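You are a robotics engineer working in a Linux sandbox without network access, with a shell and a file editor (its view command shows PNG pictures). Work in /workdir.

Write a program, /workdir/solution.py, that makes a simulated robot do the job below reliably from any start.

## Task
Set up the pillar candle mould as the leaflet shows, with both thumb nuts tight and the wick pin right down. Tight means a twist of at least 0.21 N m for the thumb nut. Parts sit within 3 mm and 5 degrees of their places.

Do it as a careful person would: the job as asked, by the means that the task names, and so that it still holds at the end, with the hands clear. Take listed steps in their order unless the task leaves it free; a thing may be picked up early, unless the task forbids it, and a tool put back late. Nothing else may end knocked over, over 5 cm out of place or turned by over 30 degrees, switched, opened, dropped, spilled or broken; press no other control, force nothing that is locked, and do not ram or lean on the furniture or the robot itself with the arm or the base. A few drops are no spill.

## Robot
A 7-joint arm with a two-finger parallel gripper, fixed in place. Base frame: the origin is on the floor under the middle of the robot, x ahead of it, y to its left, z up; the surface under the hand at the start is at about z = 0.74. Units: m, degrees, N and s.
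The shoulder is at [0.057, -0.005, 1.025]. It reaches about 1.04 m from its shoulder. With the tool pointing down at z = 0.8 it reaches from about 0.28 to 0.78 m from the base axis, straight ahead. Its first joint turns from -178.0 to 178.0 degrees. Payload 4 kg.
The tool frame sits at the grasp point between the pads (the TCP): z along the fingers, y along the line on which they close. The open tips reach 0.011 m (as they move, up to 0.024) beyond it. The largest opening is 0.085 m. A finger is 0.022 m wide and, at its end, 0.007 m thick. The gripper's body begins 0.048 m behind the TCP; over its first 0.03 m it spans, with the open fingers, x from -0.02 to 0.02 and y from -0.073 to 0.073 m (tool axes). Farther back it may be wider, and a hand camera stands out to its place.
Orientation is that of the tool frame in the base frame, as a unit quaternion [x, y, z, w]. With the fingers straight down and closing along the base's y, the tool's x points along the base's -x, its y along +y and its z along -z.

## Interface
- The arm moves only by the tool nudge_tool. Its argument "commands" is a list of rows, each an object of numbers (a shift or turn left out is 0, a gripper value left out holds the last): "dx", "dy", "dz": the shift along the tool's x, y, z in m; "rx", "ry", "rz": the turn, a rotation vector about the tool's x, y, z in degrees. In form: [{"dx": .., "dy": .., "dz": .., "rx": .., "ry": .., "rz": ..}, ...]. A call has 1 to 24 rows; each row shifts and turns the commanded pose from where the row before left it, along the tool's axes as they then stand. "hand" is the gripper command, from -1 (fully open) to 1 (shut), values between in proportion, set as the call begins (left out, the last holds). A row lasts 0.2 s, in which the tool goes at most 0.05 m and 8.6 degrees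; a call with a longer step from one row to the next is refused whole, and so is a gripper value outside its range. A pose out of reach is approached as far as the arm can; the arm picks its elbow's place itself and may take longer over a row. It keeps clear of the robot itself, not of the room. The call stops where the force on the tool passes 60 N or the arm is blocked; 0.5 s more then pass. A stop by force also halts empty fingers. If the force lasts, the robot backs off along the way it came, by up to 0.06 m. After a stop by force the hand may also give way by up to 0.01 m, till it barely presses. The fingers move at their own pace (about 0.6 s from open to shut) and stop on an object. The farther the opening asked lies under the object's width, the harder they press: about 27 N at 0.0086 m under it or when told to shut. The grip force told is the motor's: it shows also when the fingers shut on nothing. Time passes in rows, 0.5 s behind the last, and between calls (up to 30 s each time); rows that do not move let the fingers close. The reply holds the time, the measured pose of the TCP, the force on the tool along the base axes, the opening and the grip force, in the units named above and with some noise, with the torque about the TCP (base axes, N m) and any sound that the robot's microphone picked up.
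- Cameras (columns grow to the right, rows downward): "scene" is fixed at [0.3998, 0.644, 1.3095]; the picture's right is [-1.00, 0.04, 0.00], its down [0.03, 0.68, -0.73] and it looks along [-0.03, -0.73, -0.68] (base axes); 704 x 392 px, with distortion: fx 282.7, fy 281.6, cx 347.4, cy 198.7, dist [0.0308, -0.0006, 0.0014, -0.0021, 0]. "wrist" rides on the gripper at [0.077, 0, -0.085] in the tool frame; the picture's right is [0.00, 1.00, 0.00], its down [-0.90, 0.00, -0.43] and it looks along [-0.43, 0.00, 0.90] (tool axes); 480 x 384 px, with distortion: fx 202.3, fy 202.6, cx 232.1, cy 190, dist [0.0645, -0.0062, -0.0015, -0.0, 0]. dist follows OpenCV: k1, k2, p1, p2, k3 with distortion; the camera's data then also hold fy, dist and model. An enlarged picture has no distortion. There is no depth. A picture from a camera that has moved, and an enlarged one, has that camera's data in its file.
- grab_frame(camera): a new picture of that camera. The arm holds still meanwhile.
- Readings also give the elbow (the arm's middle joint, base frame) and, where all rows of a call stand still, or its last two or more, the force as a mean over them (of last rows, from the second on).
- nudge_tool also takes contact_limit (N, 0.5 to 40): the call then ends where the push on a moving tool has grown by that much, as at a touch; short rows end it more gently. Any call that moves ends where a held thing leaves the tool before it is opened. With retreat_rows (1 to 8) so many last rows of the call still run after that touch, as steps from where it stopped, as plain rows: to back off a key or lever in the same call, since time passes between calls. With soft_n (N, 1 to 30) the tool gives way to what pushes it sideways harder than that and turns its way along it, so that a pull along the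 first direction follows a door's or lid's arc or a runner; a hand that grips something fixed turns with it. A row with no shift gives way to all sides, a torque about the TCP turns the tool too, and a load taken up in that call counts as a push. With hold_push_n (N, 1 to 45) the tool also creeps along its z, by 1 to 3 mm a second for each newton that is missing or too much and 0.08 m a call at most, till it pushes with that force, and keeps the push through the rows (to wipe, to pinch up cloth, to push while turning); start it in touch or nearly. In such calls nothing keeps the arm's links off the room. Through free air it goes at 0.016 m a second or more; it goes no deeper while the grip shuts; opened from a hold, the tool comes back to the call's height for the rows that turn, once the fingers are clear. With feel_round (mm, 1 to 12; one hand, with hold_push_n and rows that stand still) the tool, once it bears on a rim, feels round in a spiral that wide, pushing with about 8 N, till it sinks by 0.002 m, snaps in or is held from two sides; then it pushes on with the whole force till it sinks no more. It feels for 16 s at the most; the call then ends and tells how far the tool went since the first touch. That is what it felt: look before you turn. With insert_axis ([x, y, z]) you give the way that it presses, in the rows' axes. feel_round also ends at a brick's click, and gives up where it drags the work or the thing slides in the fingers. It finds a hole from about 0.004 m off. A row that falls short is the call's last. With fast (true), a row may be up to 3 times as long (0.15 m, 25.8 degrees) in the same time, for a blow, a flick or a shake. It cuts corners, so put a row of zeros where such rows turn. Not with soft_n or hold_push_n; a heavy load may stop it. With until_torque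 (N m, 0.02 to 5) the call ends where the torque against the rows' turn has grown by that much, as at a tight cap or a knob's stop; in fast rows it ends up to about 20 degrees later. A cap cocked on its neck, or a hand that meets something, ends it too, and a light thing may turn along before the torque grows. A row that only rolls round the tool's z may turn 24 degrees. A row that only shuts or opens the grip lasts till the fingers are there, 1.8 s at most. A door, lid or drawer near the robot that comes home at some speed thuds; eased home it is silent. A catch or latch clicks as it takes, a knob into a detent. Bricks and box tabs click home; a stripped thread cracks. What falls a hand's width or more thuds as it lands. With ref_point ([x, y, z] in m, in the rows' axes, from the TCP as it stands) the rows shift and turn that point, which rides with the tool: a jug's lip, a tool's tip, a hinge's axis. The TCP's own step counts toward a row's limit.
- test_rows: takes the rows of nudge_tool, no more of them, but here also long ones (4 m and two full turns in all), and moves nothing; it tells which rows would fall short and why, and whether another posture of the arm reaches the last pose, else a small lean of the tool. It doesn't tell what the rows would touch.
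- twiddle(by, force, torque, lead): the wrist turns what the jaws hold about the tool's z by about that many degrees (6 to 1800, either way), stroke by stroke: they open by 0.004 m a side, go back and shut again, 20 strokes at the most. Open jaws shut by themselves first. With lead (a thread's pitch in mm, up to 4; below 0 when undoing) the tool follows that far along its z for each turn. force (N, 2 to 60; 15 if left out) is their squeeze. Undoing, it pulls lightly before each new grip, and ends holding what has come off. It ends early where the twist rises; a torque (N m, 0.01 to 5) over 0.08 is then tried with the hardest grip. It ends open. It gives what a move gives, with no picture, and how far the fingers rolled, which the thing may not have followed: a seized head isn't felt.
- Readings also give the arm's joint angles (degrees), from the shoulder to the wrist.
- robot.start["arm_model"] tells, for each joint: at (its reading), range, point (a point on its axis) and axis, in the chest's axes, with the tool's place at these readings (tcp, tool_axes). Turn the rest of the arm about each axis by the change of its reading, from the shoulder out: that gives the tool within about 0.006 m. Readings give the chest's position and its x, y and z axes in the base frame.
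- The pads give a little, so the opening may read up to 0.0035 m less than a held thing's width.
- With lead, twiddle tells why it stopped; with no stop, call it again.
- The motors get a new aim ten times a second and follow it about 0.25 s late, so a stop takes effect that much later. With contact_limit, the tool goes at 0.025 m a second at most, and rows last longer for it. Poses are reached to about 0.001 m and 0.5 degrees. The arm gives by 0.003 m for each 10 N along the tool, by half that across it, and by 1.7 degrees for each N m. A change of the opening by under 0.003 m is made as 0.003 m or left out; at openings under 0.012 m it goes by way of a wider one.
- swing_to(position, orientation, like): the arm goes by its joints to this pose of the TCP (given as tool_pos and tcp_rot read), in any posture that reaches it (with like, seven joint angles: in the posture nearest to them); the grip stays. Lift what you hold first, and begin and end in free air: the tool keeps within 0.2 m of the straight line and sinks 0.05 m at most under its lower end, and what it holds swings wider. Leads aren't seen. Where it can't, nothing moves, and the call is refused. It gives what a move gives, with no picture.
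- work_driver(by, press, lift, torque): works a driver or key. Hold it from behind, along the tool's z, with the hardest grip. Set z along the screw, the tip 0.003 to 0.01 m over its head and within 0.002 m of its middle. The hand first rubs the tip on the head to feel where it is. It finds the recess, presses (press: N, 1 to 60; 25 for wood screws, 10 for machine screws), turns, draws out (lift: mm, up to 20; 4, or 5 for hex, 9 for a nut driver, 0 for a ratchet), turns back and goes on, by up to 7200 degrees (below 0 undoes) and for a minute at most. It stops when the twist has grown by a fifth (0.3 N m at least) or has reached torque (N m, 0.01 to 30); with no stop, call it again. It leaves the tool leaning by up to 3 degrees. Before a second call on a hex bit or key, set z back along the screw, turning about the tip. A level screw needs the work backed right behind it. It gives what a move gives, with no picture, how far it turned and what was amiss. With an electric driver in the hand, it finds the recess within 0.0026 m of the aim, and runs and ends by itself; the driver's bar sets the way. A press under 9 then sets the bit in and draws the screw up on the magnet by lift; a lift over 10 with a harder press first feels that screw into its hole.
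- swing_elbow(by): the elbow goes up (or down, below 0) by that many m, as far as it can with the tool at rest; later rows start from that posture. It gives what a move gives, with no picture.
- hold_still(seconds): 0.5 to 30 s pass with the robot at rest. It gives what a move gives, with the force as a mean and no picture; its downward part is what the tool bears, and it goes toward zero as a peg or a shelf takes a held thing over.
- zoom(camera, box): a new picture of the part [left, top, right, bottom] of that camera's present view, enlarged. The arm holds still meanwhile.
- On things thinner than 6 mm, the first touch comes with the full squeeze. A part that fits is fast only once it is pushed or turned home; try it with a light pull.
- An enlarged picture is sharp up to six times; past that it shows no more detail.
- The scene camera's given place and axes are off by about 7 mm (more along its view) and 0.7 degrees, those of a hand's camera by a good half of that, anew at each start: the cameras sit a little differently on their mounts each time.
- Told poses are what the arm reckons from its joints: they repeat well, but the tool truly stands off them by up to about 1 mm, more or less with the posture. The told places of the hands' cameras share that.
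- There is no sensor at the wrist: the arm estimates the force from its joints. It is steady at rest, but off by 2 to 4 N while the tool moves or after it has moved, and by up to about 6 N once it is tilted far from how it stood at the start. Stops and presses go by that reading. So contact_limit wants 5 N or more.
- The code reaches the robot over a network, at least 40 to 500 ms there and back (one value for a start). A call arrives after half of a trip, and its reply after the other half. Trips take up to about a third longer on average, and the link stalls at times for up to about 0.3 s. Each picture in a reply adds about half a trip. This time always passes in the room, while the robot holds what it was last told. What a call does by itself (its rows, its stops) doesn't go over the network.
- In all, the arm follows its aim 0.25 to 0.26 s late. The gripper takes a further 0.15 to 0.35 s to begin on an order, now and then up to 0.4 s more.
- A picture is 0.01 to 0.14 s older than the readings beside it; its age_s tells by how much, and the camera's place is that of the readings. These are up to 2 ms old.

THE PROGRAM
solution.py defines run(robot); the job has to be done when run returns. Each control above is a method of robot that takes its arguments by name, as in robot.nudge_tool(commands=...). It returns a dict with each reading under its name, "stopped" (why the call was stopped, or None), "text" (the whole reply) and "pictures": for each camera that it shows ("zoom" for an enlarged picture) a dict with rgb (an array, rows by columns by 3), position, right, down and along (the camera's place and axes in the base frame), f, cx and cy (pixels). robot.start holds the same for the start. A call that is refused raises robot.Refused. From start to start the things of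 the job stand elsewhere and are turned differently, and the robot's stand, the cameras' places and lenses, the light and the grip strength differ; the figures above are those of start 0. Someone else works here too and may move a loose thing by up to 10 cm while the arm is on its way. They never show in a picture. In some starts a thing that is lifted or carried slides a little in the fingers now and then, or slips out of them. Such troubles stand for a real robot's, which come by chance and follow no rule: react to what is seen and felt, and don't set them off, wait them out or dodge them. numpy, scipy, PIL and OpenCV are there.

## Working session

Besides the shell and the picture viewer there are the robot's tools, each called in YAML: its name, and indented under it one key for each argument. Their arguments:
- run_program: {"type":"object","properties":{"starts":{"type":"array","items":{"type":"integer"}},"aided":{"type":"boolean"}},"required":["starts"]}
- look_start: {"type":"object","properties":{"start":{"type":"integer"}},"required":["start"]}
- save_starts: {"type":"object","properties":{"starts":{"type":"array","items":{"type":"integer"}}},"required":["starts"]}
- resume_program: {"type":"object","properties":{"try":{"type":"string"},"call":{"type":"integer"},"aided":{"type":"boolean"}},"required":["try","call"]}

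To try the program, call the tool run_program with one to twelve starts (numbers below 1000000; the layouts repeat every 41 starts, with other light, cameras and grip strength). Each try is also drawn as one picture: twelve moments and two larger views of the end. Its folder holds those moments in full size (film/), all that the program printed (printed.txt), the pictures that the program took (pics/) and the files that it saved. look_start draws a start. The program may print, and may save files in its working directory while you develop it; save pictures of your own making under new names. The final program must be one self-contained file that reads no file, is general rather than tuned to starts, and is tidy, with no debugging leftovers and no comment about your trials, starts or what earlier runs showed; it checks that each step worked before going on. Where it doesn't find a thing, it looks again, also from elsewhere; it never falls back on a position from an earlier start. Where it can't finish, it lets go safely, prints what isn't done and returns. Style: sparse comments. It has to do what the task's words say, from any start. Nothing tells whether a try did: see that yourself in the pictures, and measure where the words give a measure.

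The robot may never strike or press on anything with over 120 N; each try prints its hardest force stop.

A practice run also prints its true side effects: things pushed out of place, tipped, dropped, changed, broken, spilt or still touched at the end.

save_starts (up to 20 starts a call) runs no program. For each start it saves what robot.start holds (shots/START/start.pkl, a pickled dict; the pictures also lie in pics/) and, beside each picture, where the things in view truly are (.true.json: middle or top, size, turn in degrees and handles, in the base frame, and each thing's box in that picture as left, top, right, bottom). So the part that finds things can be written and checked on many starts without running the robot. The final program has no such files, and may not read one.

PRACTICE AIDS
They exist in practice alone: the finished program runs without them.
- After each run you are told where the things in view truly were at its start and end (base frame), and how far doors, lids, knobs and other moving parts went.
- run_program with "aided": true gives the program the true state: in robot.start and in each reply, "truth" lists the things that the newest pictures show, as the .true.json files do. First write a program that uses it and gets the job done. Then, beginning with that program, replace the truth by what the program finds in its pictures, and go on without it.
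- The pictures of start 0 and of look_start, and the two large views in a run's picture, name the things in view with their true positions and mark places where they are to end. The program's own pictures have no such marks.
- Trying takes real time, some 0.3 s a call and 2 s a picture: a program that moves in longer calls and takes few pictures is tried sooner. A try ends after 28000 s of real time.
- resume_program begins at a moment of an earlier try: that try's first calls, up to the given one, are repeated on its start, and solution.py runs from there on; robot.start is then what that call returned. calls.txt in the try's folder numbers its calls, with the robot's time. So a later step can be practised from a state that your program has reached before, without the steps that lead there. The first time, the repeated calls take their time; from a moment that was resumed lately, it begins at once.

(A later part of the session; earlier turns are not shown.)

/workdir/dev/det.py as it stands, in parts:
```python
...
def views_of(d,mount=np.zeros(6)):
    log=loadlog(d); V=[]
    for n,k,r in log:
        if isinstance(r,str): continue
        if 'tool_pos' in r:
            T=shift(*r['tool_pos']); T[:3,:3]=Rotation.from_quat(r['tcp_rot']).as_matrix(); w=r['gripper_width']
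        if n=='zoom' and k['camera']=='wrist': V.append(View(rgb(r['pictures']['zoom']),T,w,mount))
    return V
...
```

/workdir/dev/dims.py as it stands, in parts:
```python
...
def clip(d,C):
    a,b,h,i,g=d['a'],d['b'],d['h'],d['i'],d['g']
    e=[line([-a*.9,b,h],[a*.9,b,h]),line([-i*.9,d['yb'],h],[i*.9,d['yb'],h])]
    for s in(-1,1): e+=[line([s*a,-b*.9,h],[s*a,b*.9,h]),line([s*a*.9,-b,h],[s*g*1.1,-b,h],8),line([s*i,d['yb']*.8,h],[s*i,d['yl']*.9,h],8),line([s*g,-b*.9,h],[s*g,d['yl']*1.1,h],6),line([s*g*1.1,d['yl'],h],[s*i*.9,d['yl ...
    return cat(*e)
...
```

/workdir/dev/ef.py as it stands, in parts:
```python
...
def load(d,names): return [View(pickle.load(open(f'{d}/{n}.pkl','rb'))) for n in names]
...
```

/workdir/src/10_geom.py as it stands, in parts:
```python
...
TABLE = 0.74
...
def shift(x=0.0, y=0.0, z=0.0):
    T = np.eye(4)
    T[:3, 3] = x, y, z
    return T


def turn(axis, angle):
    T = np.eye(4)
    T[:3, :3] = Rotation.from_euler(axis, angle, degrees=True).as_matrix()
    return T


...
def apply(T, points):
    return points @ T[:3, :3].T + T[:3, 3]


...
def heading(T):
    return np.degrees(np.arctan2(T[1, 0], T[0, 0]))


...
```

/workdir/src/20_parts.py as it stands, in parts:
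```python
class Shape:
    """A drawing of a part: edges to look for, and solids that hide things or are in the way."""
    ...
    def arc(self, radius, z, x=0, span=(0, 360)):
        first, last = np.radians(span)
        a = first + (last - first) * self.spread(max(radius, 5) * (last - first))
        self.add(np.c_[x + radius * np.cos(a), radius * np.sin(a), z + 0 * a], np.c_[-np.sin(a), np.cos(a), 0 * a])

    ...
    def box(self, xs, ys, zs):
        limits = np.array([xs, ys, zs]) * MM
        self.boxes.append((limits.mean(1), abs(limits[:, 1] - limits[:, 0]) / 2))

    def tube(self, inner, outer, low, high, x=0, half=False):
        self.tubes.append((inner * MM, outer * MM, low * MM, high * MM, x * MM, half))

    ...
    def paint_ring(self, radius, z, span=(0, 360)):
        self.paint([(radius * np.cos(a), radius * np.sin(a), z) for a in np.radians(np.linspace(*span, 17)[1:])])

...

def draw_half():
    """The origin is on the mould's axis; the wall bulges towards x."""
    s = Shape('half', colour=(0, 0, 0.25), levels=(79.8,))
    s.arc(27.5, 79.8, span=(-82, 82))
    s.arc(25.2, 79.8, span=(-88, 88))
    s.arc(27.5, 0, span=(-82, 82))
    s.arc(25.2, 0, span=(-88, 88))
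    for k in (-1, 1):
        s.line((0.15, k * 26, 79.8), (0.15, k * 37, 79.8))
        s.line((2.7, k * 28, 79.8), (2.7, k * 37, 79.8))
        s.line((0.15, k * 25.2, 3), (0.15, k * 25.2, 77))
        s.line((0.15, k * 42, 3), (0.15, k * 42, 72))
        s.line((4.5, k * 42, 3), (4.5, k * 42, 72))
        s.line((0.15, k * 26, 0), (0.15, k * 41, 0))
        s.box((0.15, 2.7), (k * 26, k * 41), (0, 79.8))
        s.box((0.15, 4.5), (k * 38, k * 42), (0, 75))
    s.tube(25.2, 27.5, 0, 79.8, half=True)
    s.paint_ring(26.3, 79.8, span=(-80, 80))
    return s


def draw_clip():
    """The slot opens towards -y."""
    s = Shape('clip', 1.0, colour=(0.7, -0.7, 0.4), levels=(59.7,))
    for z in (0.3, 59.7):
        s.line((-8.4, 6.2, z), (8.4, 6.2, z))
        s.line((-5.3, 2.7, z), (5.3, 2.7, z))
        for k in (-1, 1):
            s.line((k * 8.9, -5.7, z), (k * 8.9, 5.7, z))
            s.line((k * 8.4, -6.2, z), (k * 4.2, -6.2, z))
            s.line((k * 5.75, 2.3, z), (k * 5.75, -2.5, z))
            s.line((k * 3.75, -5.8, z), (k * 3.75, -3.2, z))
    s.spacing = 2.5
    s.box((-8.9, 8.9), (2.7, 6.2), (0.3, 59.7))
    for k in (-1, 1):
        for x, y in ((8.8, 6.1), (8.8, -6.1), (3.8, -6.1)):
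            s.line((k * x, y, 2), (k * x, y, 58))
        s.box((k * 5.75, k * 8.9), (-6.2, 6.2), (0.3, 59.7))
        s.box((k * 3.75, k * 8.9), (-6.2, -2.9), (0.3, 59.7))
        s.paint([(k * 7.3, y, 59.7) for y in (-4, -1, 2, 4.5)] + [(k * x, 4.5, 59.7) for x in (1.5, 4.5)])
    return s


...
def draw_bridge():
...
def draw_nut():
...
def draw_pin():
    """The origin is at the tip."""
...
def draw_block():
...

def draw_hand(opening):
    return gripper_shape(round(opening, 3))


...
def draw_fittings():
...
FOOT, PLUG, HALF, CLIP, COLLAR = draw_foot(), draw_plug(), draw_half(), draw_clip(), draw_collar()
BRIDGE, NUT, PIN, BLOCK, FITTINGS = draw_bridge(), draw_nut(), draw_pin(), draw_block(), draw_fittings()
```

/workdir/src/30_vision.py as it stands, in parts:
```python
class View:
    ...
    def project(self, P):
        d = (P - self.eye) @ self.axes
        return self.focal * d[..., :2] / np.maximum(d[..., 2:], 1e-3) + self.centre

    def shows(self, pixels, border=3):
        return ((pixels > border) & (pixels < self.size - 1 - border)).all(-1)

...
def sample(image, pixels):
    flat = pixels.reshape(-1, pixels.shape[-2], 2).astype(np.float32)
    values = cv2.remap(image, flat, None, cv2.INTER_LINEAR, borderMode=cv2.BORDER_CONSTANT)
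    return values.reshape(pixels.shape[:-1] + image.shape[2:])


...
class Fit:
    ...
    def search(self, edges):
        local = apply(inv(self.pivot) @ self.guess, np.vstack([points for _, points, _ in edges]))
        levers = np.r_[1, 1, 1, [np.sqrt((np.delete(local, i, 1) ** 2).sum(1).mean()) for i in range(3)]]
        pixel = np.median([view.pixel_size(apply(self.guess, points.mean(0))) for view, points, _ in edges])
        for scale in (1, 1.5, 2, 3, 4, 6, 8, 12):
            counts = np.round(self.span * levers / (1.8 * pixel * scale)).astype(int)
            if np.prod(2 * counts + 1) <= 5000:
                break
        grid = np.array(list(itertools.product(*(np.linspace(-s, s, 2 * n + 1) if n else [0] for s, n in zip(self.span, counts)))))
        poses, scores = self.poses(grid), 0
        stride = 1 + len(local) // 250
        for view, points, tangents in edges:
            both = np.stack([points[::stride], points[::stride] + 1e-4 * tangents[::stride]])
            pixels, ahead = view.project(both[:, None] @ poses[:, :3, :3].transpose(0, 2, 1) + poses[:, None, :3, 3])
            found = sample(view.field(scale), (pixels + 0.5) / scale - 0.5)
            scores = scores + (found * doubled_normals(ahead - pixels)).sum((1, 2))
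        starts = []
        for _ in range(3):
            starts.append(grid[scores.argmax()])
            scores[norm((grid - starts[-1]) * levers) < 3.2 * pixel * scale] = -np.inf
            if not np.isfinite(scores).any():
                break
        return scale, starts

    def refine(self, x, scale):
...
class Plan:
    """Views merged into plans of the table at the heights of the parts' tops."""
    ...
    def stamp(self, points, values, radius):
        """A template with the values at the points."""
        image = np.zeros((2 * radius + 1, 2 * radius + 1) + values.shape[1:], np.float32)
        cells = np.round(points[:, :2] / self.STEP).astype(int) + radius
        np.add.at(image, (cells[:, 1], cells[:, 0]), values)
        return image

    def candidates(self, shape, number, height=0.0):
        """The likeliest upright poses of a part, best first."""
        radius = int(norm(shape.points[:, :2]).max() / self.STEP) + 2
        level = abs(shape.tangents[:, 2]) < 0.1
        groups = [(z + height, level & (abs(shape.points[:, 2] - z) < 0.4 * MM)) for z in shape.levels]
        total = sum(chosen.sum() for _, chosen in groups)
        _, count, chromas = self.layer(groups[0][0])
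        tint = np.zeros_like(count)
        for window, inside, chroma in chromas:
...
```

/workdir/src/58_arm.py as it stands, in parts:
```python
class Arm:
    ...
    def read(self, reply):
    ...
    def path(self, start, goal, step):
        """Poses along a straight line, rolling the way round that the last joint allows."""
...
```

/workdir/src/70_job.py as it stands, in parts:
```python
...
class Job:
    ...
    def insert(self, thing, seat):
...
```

View /workdir/dev/v.png

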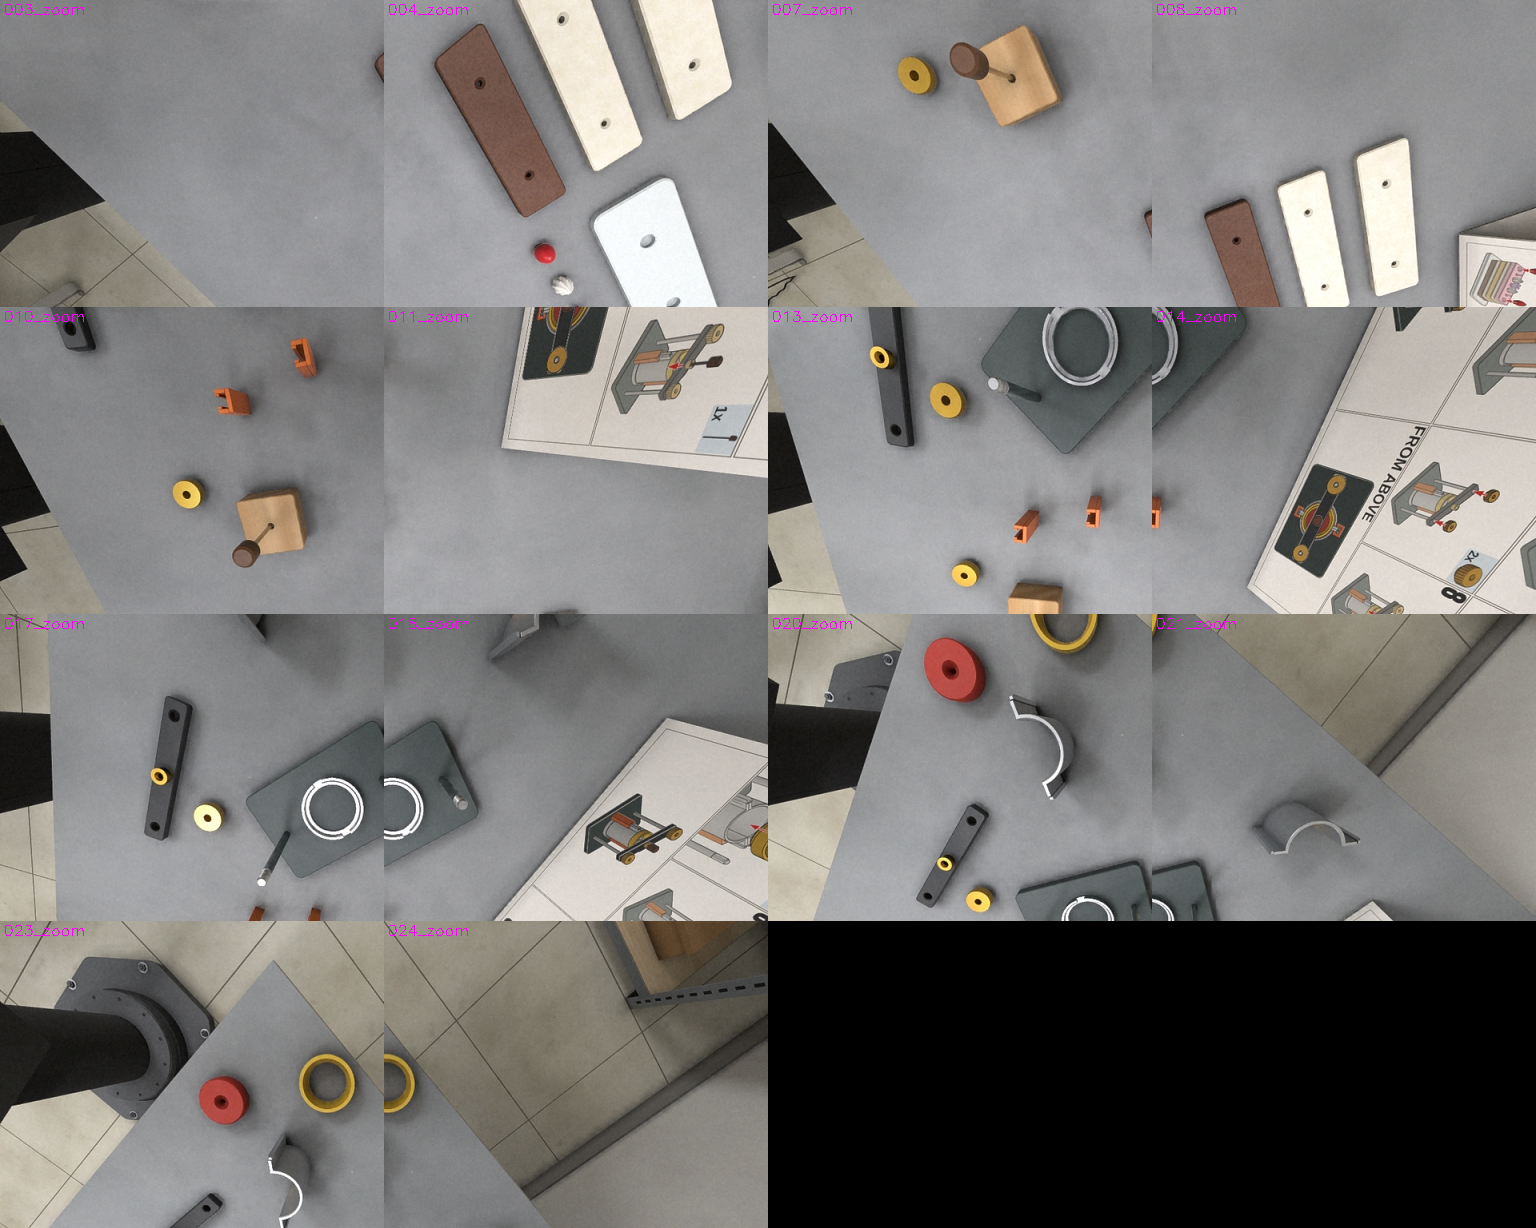

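View /workdir/start0/pics/000_scene.png

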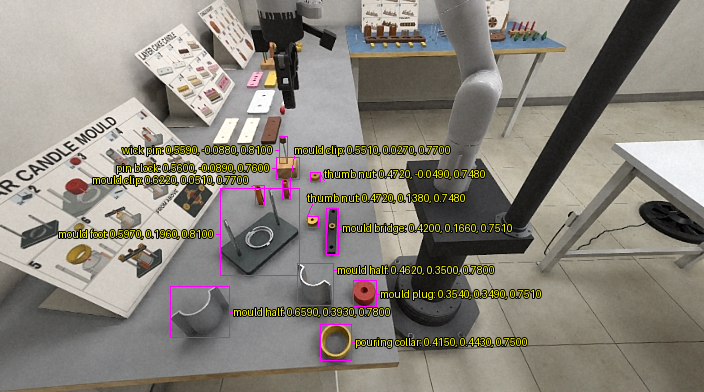

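```bash
cd /workdir && python3 - <<'E'
import json,glob,numpy as np
for s in range(20):
    th={}
    for f in glob.glob(f'shots/{s}/pics/*.true.json'):
        for t in json.load(open(f))['things']: th[(t['name'],tuple(t['centre']))]=t
    L=[t for t in th.values() if 'leaf' in t['name']]
    if not L: print(s,'no leaflet', max(t['centre'][0] for t in th.values())); continue
    L=L[0]; a=np.radians(L['yaw']); n=np.array([-np.sin(a),np.cos(a)]); u=np.array([np.cos(a),np.sin(a)]); c=np.array(L['centre'][:2])
    ds=sorted((round(float(-(np.array(t['centre'][:2])-c)@n-L['size'][1]/2),3),round(float((np.array(t['centre'][:2])-c)@u),2),t['name']) for t in th.values() if t is not L)
    print(s,L['centre'],L['yaw'],L['size'],ds[:2])
E
cat dev/det.py dev/rp.py dev/base.py | head -80; ls runs/006_start1 runs/008_start4; ls runs
```

```text
0 no leaflet 0.659
1 no leaflet 0.735
2 no leaflet 0.665
3 no leaflet 0.694
4 no leaflet 0.84
5 no leaflet 0.626
6 no leaflet 0.641
7 no leaflet 0.7
8 no leaflet 0.75
9 no leaflet 0.697
10 no leaflet 0.703
11 no leaflet 0.635
12 no leaflet 0.73
13 no leaflet 0.756
14 [0.803, 0.091, 0.873] -97.0 [0.42, 0.193, 0.265] [(0.093, 0.02, 'mould half'), (0.101, -0.09, 'mould half')]
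15 no leaflet 0.631
16 no leaflet 0.728
17 no leaflet 0.789
18 no leaflet 0.736
19 no leaflet 0.735
import sys,time; sys.path.insert(0,'/workdir/dev')
from rp import *
exec(''.join(open(f).read() for f in sorted(glob.glob('/workdir/src/[123]*.py'))))
NM={'mould foot':FOOT,'mould plug':PLUG,'mould half':HALF,'mould clip':CLIP,'pouring collar':COLLAR,'mould bridge':BRIDGE,'thumb nut':NUT,'wick pin':PIN,'pin block':BLOCK}
def views_of(d,mount=np.zeros(6)):
    log=loadlog(d); V=[]
    for n,k,r in log:
        if isinstance(r,str): continue
        if 'tool_pos' in r:
            T=shift(*r['tool_pos']); T[:3,:3]=Rotation.from_quat(r['tcp_rot']).as_matrix(); w=r['gripper_width']
        if n=='zoom' and k['camera']=='wrist': V.append(View(rgb(r['pictures']['zoom']),T,w,mount))
    return V
def tpose(th):
    T=shift(*th['centre'][:2],TABLE)@turn('z',th['yaw'])
    return T@shift(-0.0139) if th['name']=='mould half' else T
if __name__=='__main__':
  for s in map(int,sys.argv[1:]):
    V=views_of(f'/workdir/runs/006_start{s}'); tr=truth(s); t0=time.time()
    pl=Plan(V,(0.22,-0.4),(0.95,0.6))
    c=pl.candidates(FOOT,2); foot=c[0][1]
    fv=[v for v in V if v.shows(v.project(foot[:3,3]),-30)]
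    m,foot,q=calibrate(foot,fv,np.zeros(6))
    for v in V: v.mount(m)
    pl=Plan(V,(0.22,-0.4),(0.95,0.6))
    print('start',s,'foot',[round(float(x[0]),2) for x in c],len(fv),(m*1000).round(1),q.round(2))
    for n,sh in NM.items():
        if sh is FOOT: continue
        T=[tpose(t) for t in tr if t['name']==n]; out=''
        for sc,P in pl.candidates(sh,max(1,len(T))+2,0.0062 if sh is PIN else 0):
            f=Fit(sh,P,[v for v in V if v.shows(v.project(P[:3,3]),-10)],(5,5,0,0,0,12 if sh.period else 0))
            e=[(apart(f.pose,t),wrap(heading(f.pose)-heading(t))) for t in T]; e=min(e) if e else (9,0)
            out+=f' | {sc:.2f} q{f.quality:.2f}'+(f' *{e[0]*1000:.0f}mm'+(f' {(e[1]+sh.period/2)%sh.period-sh.period/2:.0f}d' if sh.period else '') if e[0]<0.015 else '')
        print('  ',sh.name,out)
    print(round(time.time()-t0,1),'s')
import pickle,cv2,json,glob,numpy as np,sys,os
def loadlog(d):
    log=pickle.load(open(d+'/log.pkl','rb'))
    files=sorted((f for f in glob.glob(d+'/pics/*.png') if int(os.path.basename(f).split('_')[0])>0),key=lambda f:int(os.path.basename(f).split('_')[0]))
    k=0
    for i,(name,kw,rep) in enumerate(log):
        if isinstance(rep,str): continue
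        for c,p in rep['pictures'].items():
            if i==0: p['file']=f'{d}/pics/000_{c}.png'
            elif k<len(files): p['file']=files[k]; k+=1
    return log
def rgb(p):
    p=dict(p); p['rgb']=cv2.imread(p['file'])[:,:,::-1].copy(); return p
def pics(log): return [rgb(p) for n,k,r in log[1:] if not isinstance(r,str) for p in r['pictures'].values()]
def truth(s):
    t={}
    for c in('scene','wrist'):
        for th in json.load(open(f'/workdir/shots/{s%41}/pics/000_{c}.true.json'))['things']: t[(th['name'],tuple(th['centre']))]=th
    return list(t.values())
import numpy as np, cv2, pickle, json
from scipy.spatial.transform import Rotation as Rot
SH=np.array([0.06,0.0])
def az(p): return np.degrees(np.arctan2(p[1]-SH[1],p[0]-SH[0]))
def wrap(a): return (a+180)%360-180
def down(psi=0.0, pitch=0.0):
    return (Rot.from_euler('z', psi, degrees=True)*Rot.from_euler('y', pitch, degrees=True)).as_matrix() @ np.diag([1.,-1,-1])
def psi_of(R): return np.degrees(np.arctan2(R[0,1],-R[1,1]))
class Arm:
    def __init__(s, robot):
        s.r=robot; s.take(robot.start)
    def take(s, rep):
        s.rep=rep
        if 'tool_pos' in rep:
            s.p=np.array(rep['tool_pos']); s.R=Rot.from_quat(rep['tcp_rot']).as_matrix(); s.q=rep['joint angles']; s.w=rep['gripper_width']
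        return rep
    def rows(s,p,R,step=0.045,turn=8.0):
        p0,R0=s.p,s.R
        a0=wrap(psi_of(R0)-az(p0)); a0=s.q[6]+wrap(a0-s.q[6]); a1=wrap(psi_of(R)-az(p))
        dpsi=a1+az(p)-a0-az(p0)
        T=lambda a:Rot.from_euler('z',a,degrees=True).as_matrix()
        rv=Rot.from_matrix((T(dpsi)@R0).T@R).as_rotvec()
        n=int(max(1,np.ceil(np.linalg.norm(p-p0)/step),np.ceil((abs(dpsi)+np.degrees(np.linalg.norm(rv)))/turn)))
        out=[]; Ra=R0
        for i in range(1,n+1):
            Rb=T(dpsi*i/n)@R0@Rot.from_rotvec(rv*i/n).as_matrix()
            d=Ra.T@(p-p0)/n; r=Rot.from_matrix(Ra.T@Rb).as_rotvec(degrees=True); Ra=Rb
runs/006_start1:
calls.txt
film
film.png
log.pkl
pics
printed.txt
solution.py

runs/008_start4:
calls.txt
film
film.png
log.pkl
o001.jpg
pics
printed.txt
solution.py
002_start1
003_start0
004_start0
005_start0
006_start1
006_start10
006_start11
006_start13
006_start14
006_start17
006_start19
006_start2
006_start3
006_start4
006_start5
006_start8
007_start0
008_start4
009_start0
010_start0
011_start0
012_start0
013_start0
```

```bash
cd /workdir && cat > dev/mosaic.py <<'E'
import sys; sys.path.insert(0,'/workdir/dev')
from det import *
ims=[]
for d in sys.argv[1:]:
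    V=views_of('/workdir/runs/'+d)[:30]
    xs=np.arange(0.25,1.1,0.0025); ys=np.arange(-0.45,0.65,0.0025)
    P=np.dstack(list(np.meshgrid(xs,ys))+[np.full((len(ys),len(xs)),TABLE)])
    acc=np.zeros(P.shape,np.float32); n=np.zeros(P.shape[:2],np.float32)
    for v in V:
        px=v.project(P); ok=v.shows(px); acc+=sample(v.image,px)*ok[...,None]; n+=ok
    im=(acc/np.maximum(n,1)[...,None])[::-1,:,::-1].astype(np.uint8).copy()
    cv2.putText(im,d,(3,14),0,0.5,(255,0,255),1); ims.append(im)
while len(ims)%5: ims.append(ims[0]*0)
cv2.imwrite('/workdir/dev/v.png',np.vstack([np.hstack(ims[i:i+5]) for i in range(0,len(ims),5)]))
E
python3 dev/mosaic.py 006_start{1,2,3,4,5,8,10,11,13,14,17,19} 008_start4 010_start0
```

```text
(no output)
```

View /workdir/dev/v.png

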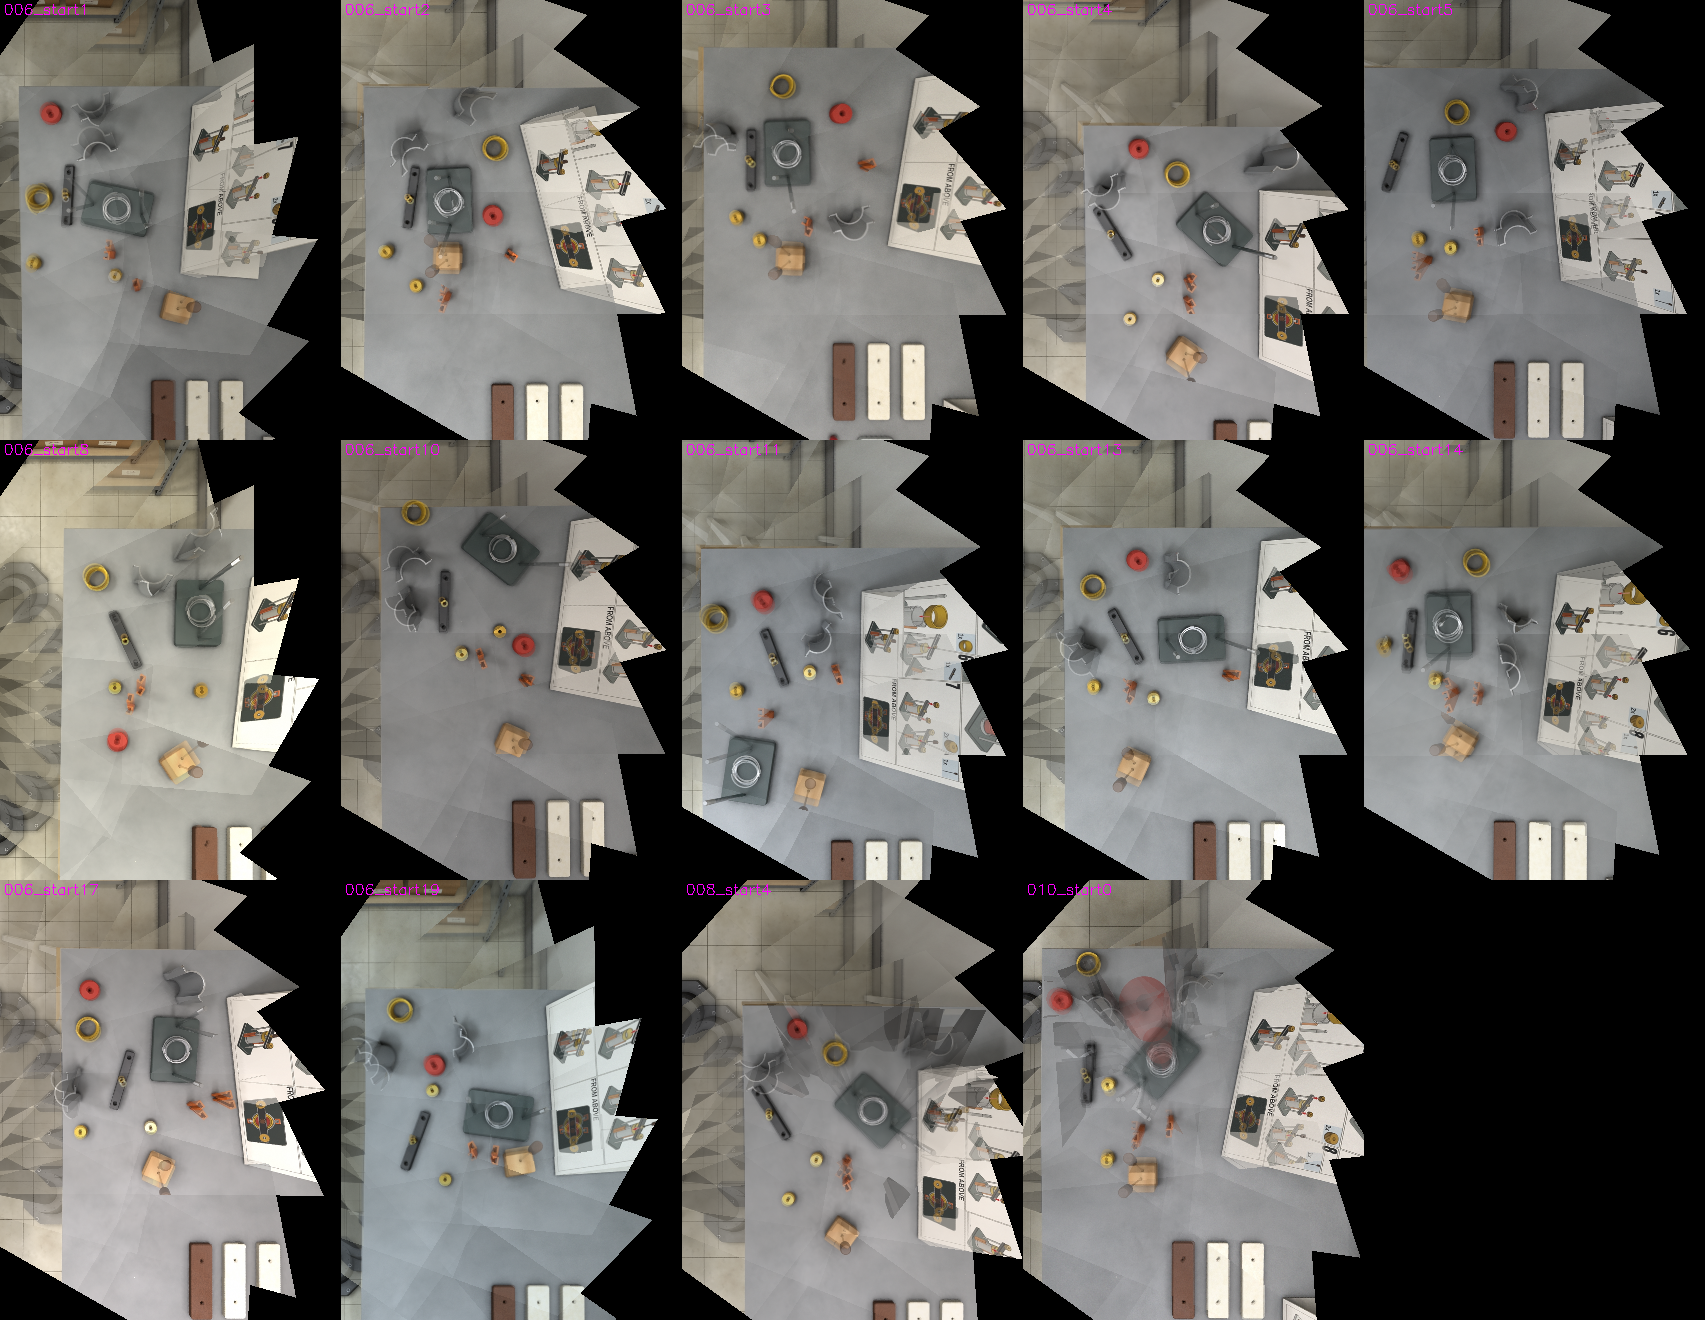

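```bash
cd /workdir && python3 - <<'E'
import re
def sub(f,a,b,n=1):
    s=open(f).read(); assert s.count(a)>=1,(f,a); open(f,'w').write(s.replace(a,b) if n==0 else s.replace(a,b,n))
f='src/20_parts.py'
s=open(f).read()
i=s.index('def draw_half'); j=s.index('def draw_clip')
s=s[:i]+'''def draw_half():
    """The origin is on the mould's axis; the wall bulges towards x."""
    s = Shape('half', colour=(0, 0, 0.25), levels=(79.8,))
    for outer, inner, z in ((27.45, 25.2, 79.8), (27.8, 24.5, 0)):
        s.arc(outer, z, span=(-82, 82))
        s.arc(inner, z, span=(-88, 88))
    for k in (-1, 1):
        s.spacing = 1.0
        s.line((0.25, k * 26, 79.8), (0.25, k * 37.5, 79.8))
        s.line((2.8, k * 28, 79.8), (2.8, k * 37.5, 79.8))
        for x in (1.2, 3.75):
            s.line((x, k * 39.1, 79.8), (x, k * 40.9, 79.8))
        s.line((1.3, k * 41, 79.8), (3.6, k * 41, 79.8))
        s.spacing = 1.5
        s.line((0.25, k * 25, 0), (0.25, k * 41.5, 0))
        s.line((2.8, k * 28.5, 0), (2.8, k * 37.5, 0))
        s.spacing = 2.5
        for x, y in ((0.25, 24.5), (0.25, 42.05), (5.1, 42.05), (5.1, 37.85)):
            s.line((x, k * y, 3), (x, k * y, 73))
        s.box((0.25, 2.8), (k * 26, k * 41), (0, 79.8))
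        s.box((0.25, 5.1), (k * 37.85, k * 42.05), (0, 75))
    s.tube(24.5, 27.6, 0, 78, half=True)
    s.tube(25.2, 27.45, 70, 79.8, half=True)
    s.paint_ring(26.3, 79.8, span=(-80, 80))
    return s


'''+s[j:]
s=s.replace('''def draw_hand(opening):''','''def draw_leaflet():
    """The origin is in the middle of the lower edge."""
    s = Shape('leaflet')
    s.box((0, 2), (-220, 220), (0, 305))
    return s


def draw_hand(opening):''')
s=s.replace('''BRIDGE, NUT, PIN, BLOCK, FITTINGS = draw_bridge(), draw_nut(), draw_pin(), draw_block(), draw_fittings()''',
'''BRIDGE, NUT, PIN, BLOCK = draw_bridge(), draw_nut(), draw_pin(), draw_block()
LEAFLET, FITTINGS = draw_leaflet(), draw_fittings()''')
open(f,'w').write(s)

f='src/30_vision.py'
sub(f,'''        return scale, starts
''','''        if self.shape is HALF and self.span[5] > 0.03:
            # One edge of a thin flange is easily taken for the other.
            starts += [starts[0] + [0, 0, 0, 0, 0, a] for a in (-0.06, 0.06)]
        return scale, starts
''')
sub(f,'''    def candidates(self, shape, number, height=0.0):''','''    def leaflet(self):
        """The leaflet's pose; its lower edge is the longest step from the table up to white."""
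        points = np.dstack([self.grid, np.full(self.grid.shape[:2], TABLE)])[:, self.grid[0, :, 0] > 0.55]
        step, count = 0, 0.1
        for view in self.views:
            grey = np.log(cv2.GaussianBlur(view.image, (0, 0), 2).mean(-1) + 6)
            near, far = (view.project(points + [x, 0, 0]) for x in (-0.005, 0.005))
            inside = view.shows(near) & view.shows(far)
            step, count = step + np.clip(sample(grey, far) - sample(grey, near), -0.25, 0.25) * inside, count + inside
        line = np.outer(np.arange(-0.21, 0.21, self.STEP), [0, 1, 0])
        scores = {yaw: cv2.filter2D(np.float32(step / count), -1, self.stamp(apply(turn('z', yaw), line), np.ones(len(line)), 170),
                                    borderType=cv2.BORDER_CONSTANT) for yaw in range(-30, 31)}
        yaw = max(scores, key=lambda a: scores[a].max())
        return shift(*points.reshape(-1, 3)[scores[yaw].argmax()]) @ turn('z', yaw) @ turn('y', 30)

    def candidates(self, shape, number, height=0.0):''')
E
cat > dev/t_leaf.py <<'E'
import sys; sys.path.insert(0,'/workdir/dev')
from det import *
ims=[]
for d in sys.argv[1:]:
    V=views_of('/workdir/runs/'+d)[:14]
    t=time.time(); L=Plan(V,(0.2,-0.42),(0.98,0.62)).leaflet(); print(d,L[:3,3].round(3),round(heading(L)),round(time.time()-t,1))
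    xs=np.arange(0.5,1.1,0.0025); ys=np.arange(-0.45,0.65,0.0025)
    P=np.dstack(list(np.meshgrid(xs,ys))+[np.full((len(ys),len(xs)),TABLE)])
    acc=np.zeros(P.shape,np.float32); n=np.zeros(P.shape[:2],np.float32)
    for v in V:
        px=v.project(P); ok=v.shows(px); acc+=sample(v.image,px)*ok[...,None]; n+=ok
    im=(acc/np.maximum(n,1)[...,None])[:,:,::-1].astype(np.uint8).copy()
    e=((apply(L,np.array([[0,-.21,0],[0,.21,0]]))[:,:2]-[0.5,-0.45])/0.0025).astype(int)
    cv2.line(im,tuple(e[0]),tuple(e[1]),(0,0,255),1); im=im[::-1].copy()
    cv2.putText(im,d,(3,14),0,0.5,(255,0,255),1); ims.append(im)
while len(ims)%7: ims.append(ims[0]*0)
cv2.imwrite('/workdir/dev/v.png',np.vstack([np.hstack(ims[i:i+7]) for i in range(0,len(ims),7)]))
E
python3 dev/t_leaf.py 006_start{1,2,3,4,5,8,10,11,13,14,17,19} 008_start4 010_start0; grep "grip" runs/010_start0/printed.txt
```

```text
006_start1 [0.716 0.176 0.74 ] -4 1.1
006_start2 [0.748 0.131 0.74 ] 14 1.0
006_start3 [0.798 0.244 0.74 ] -10 1.0
006_start4 [ 0.841 -0.038  0.74 ] 0 1.0
006_start5 [0.724 0.156 0.74 ] 5 1.0
006_start8 [0.855 0.094 0.74 ] -6 1.0
006_start10 [0.796 0.235 0.74 ] -7 1.1
006_start11 [0.696 0.06  0.74 ] -1 1.1
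006_start13 [0.826 0.187 0.74 ] -5 1.1
006_start14 [0.708 0.102 0.74 ] -7 1.0
006_start17 [0.84  0.147 0.74 ] 6 1.0
006_start19 [0.774 0.121 0.74 ] 3 1.0
008_start4 [ 0.843 -0.039  0.74 ] 0 1.0
010_start0 [0.788 0.165 0.74 ] -12 1.0
#40 grip 0.0448 [-0.7 0.5 2.0]
#65 grip 0.0064 [-1.5 0.4 2.7]
#96 grip 0.0056 [-1.3 0.6 2.1]
#127 grip 0.018 [-0.4 1.5 2.0]
#154 grip 0.018 [-1.8 -0.6 1.9]
#174 grip 0.018 [-0.1 0.3 0.9]
#212 grip 0.0568 [-0.2 0.7 1.5]
#235 grip 0.022 [-0.8 1.1 2.0]
#257 grip 0.03 [-0.6 0.0 1.9]
#281 grip 0.0296 [0.0 -0.1 0.2]
#316 grip 0.018 [-1.2 -0.5 0.8]
```

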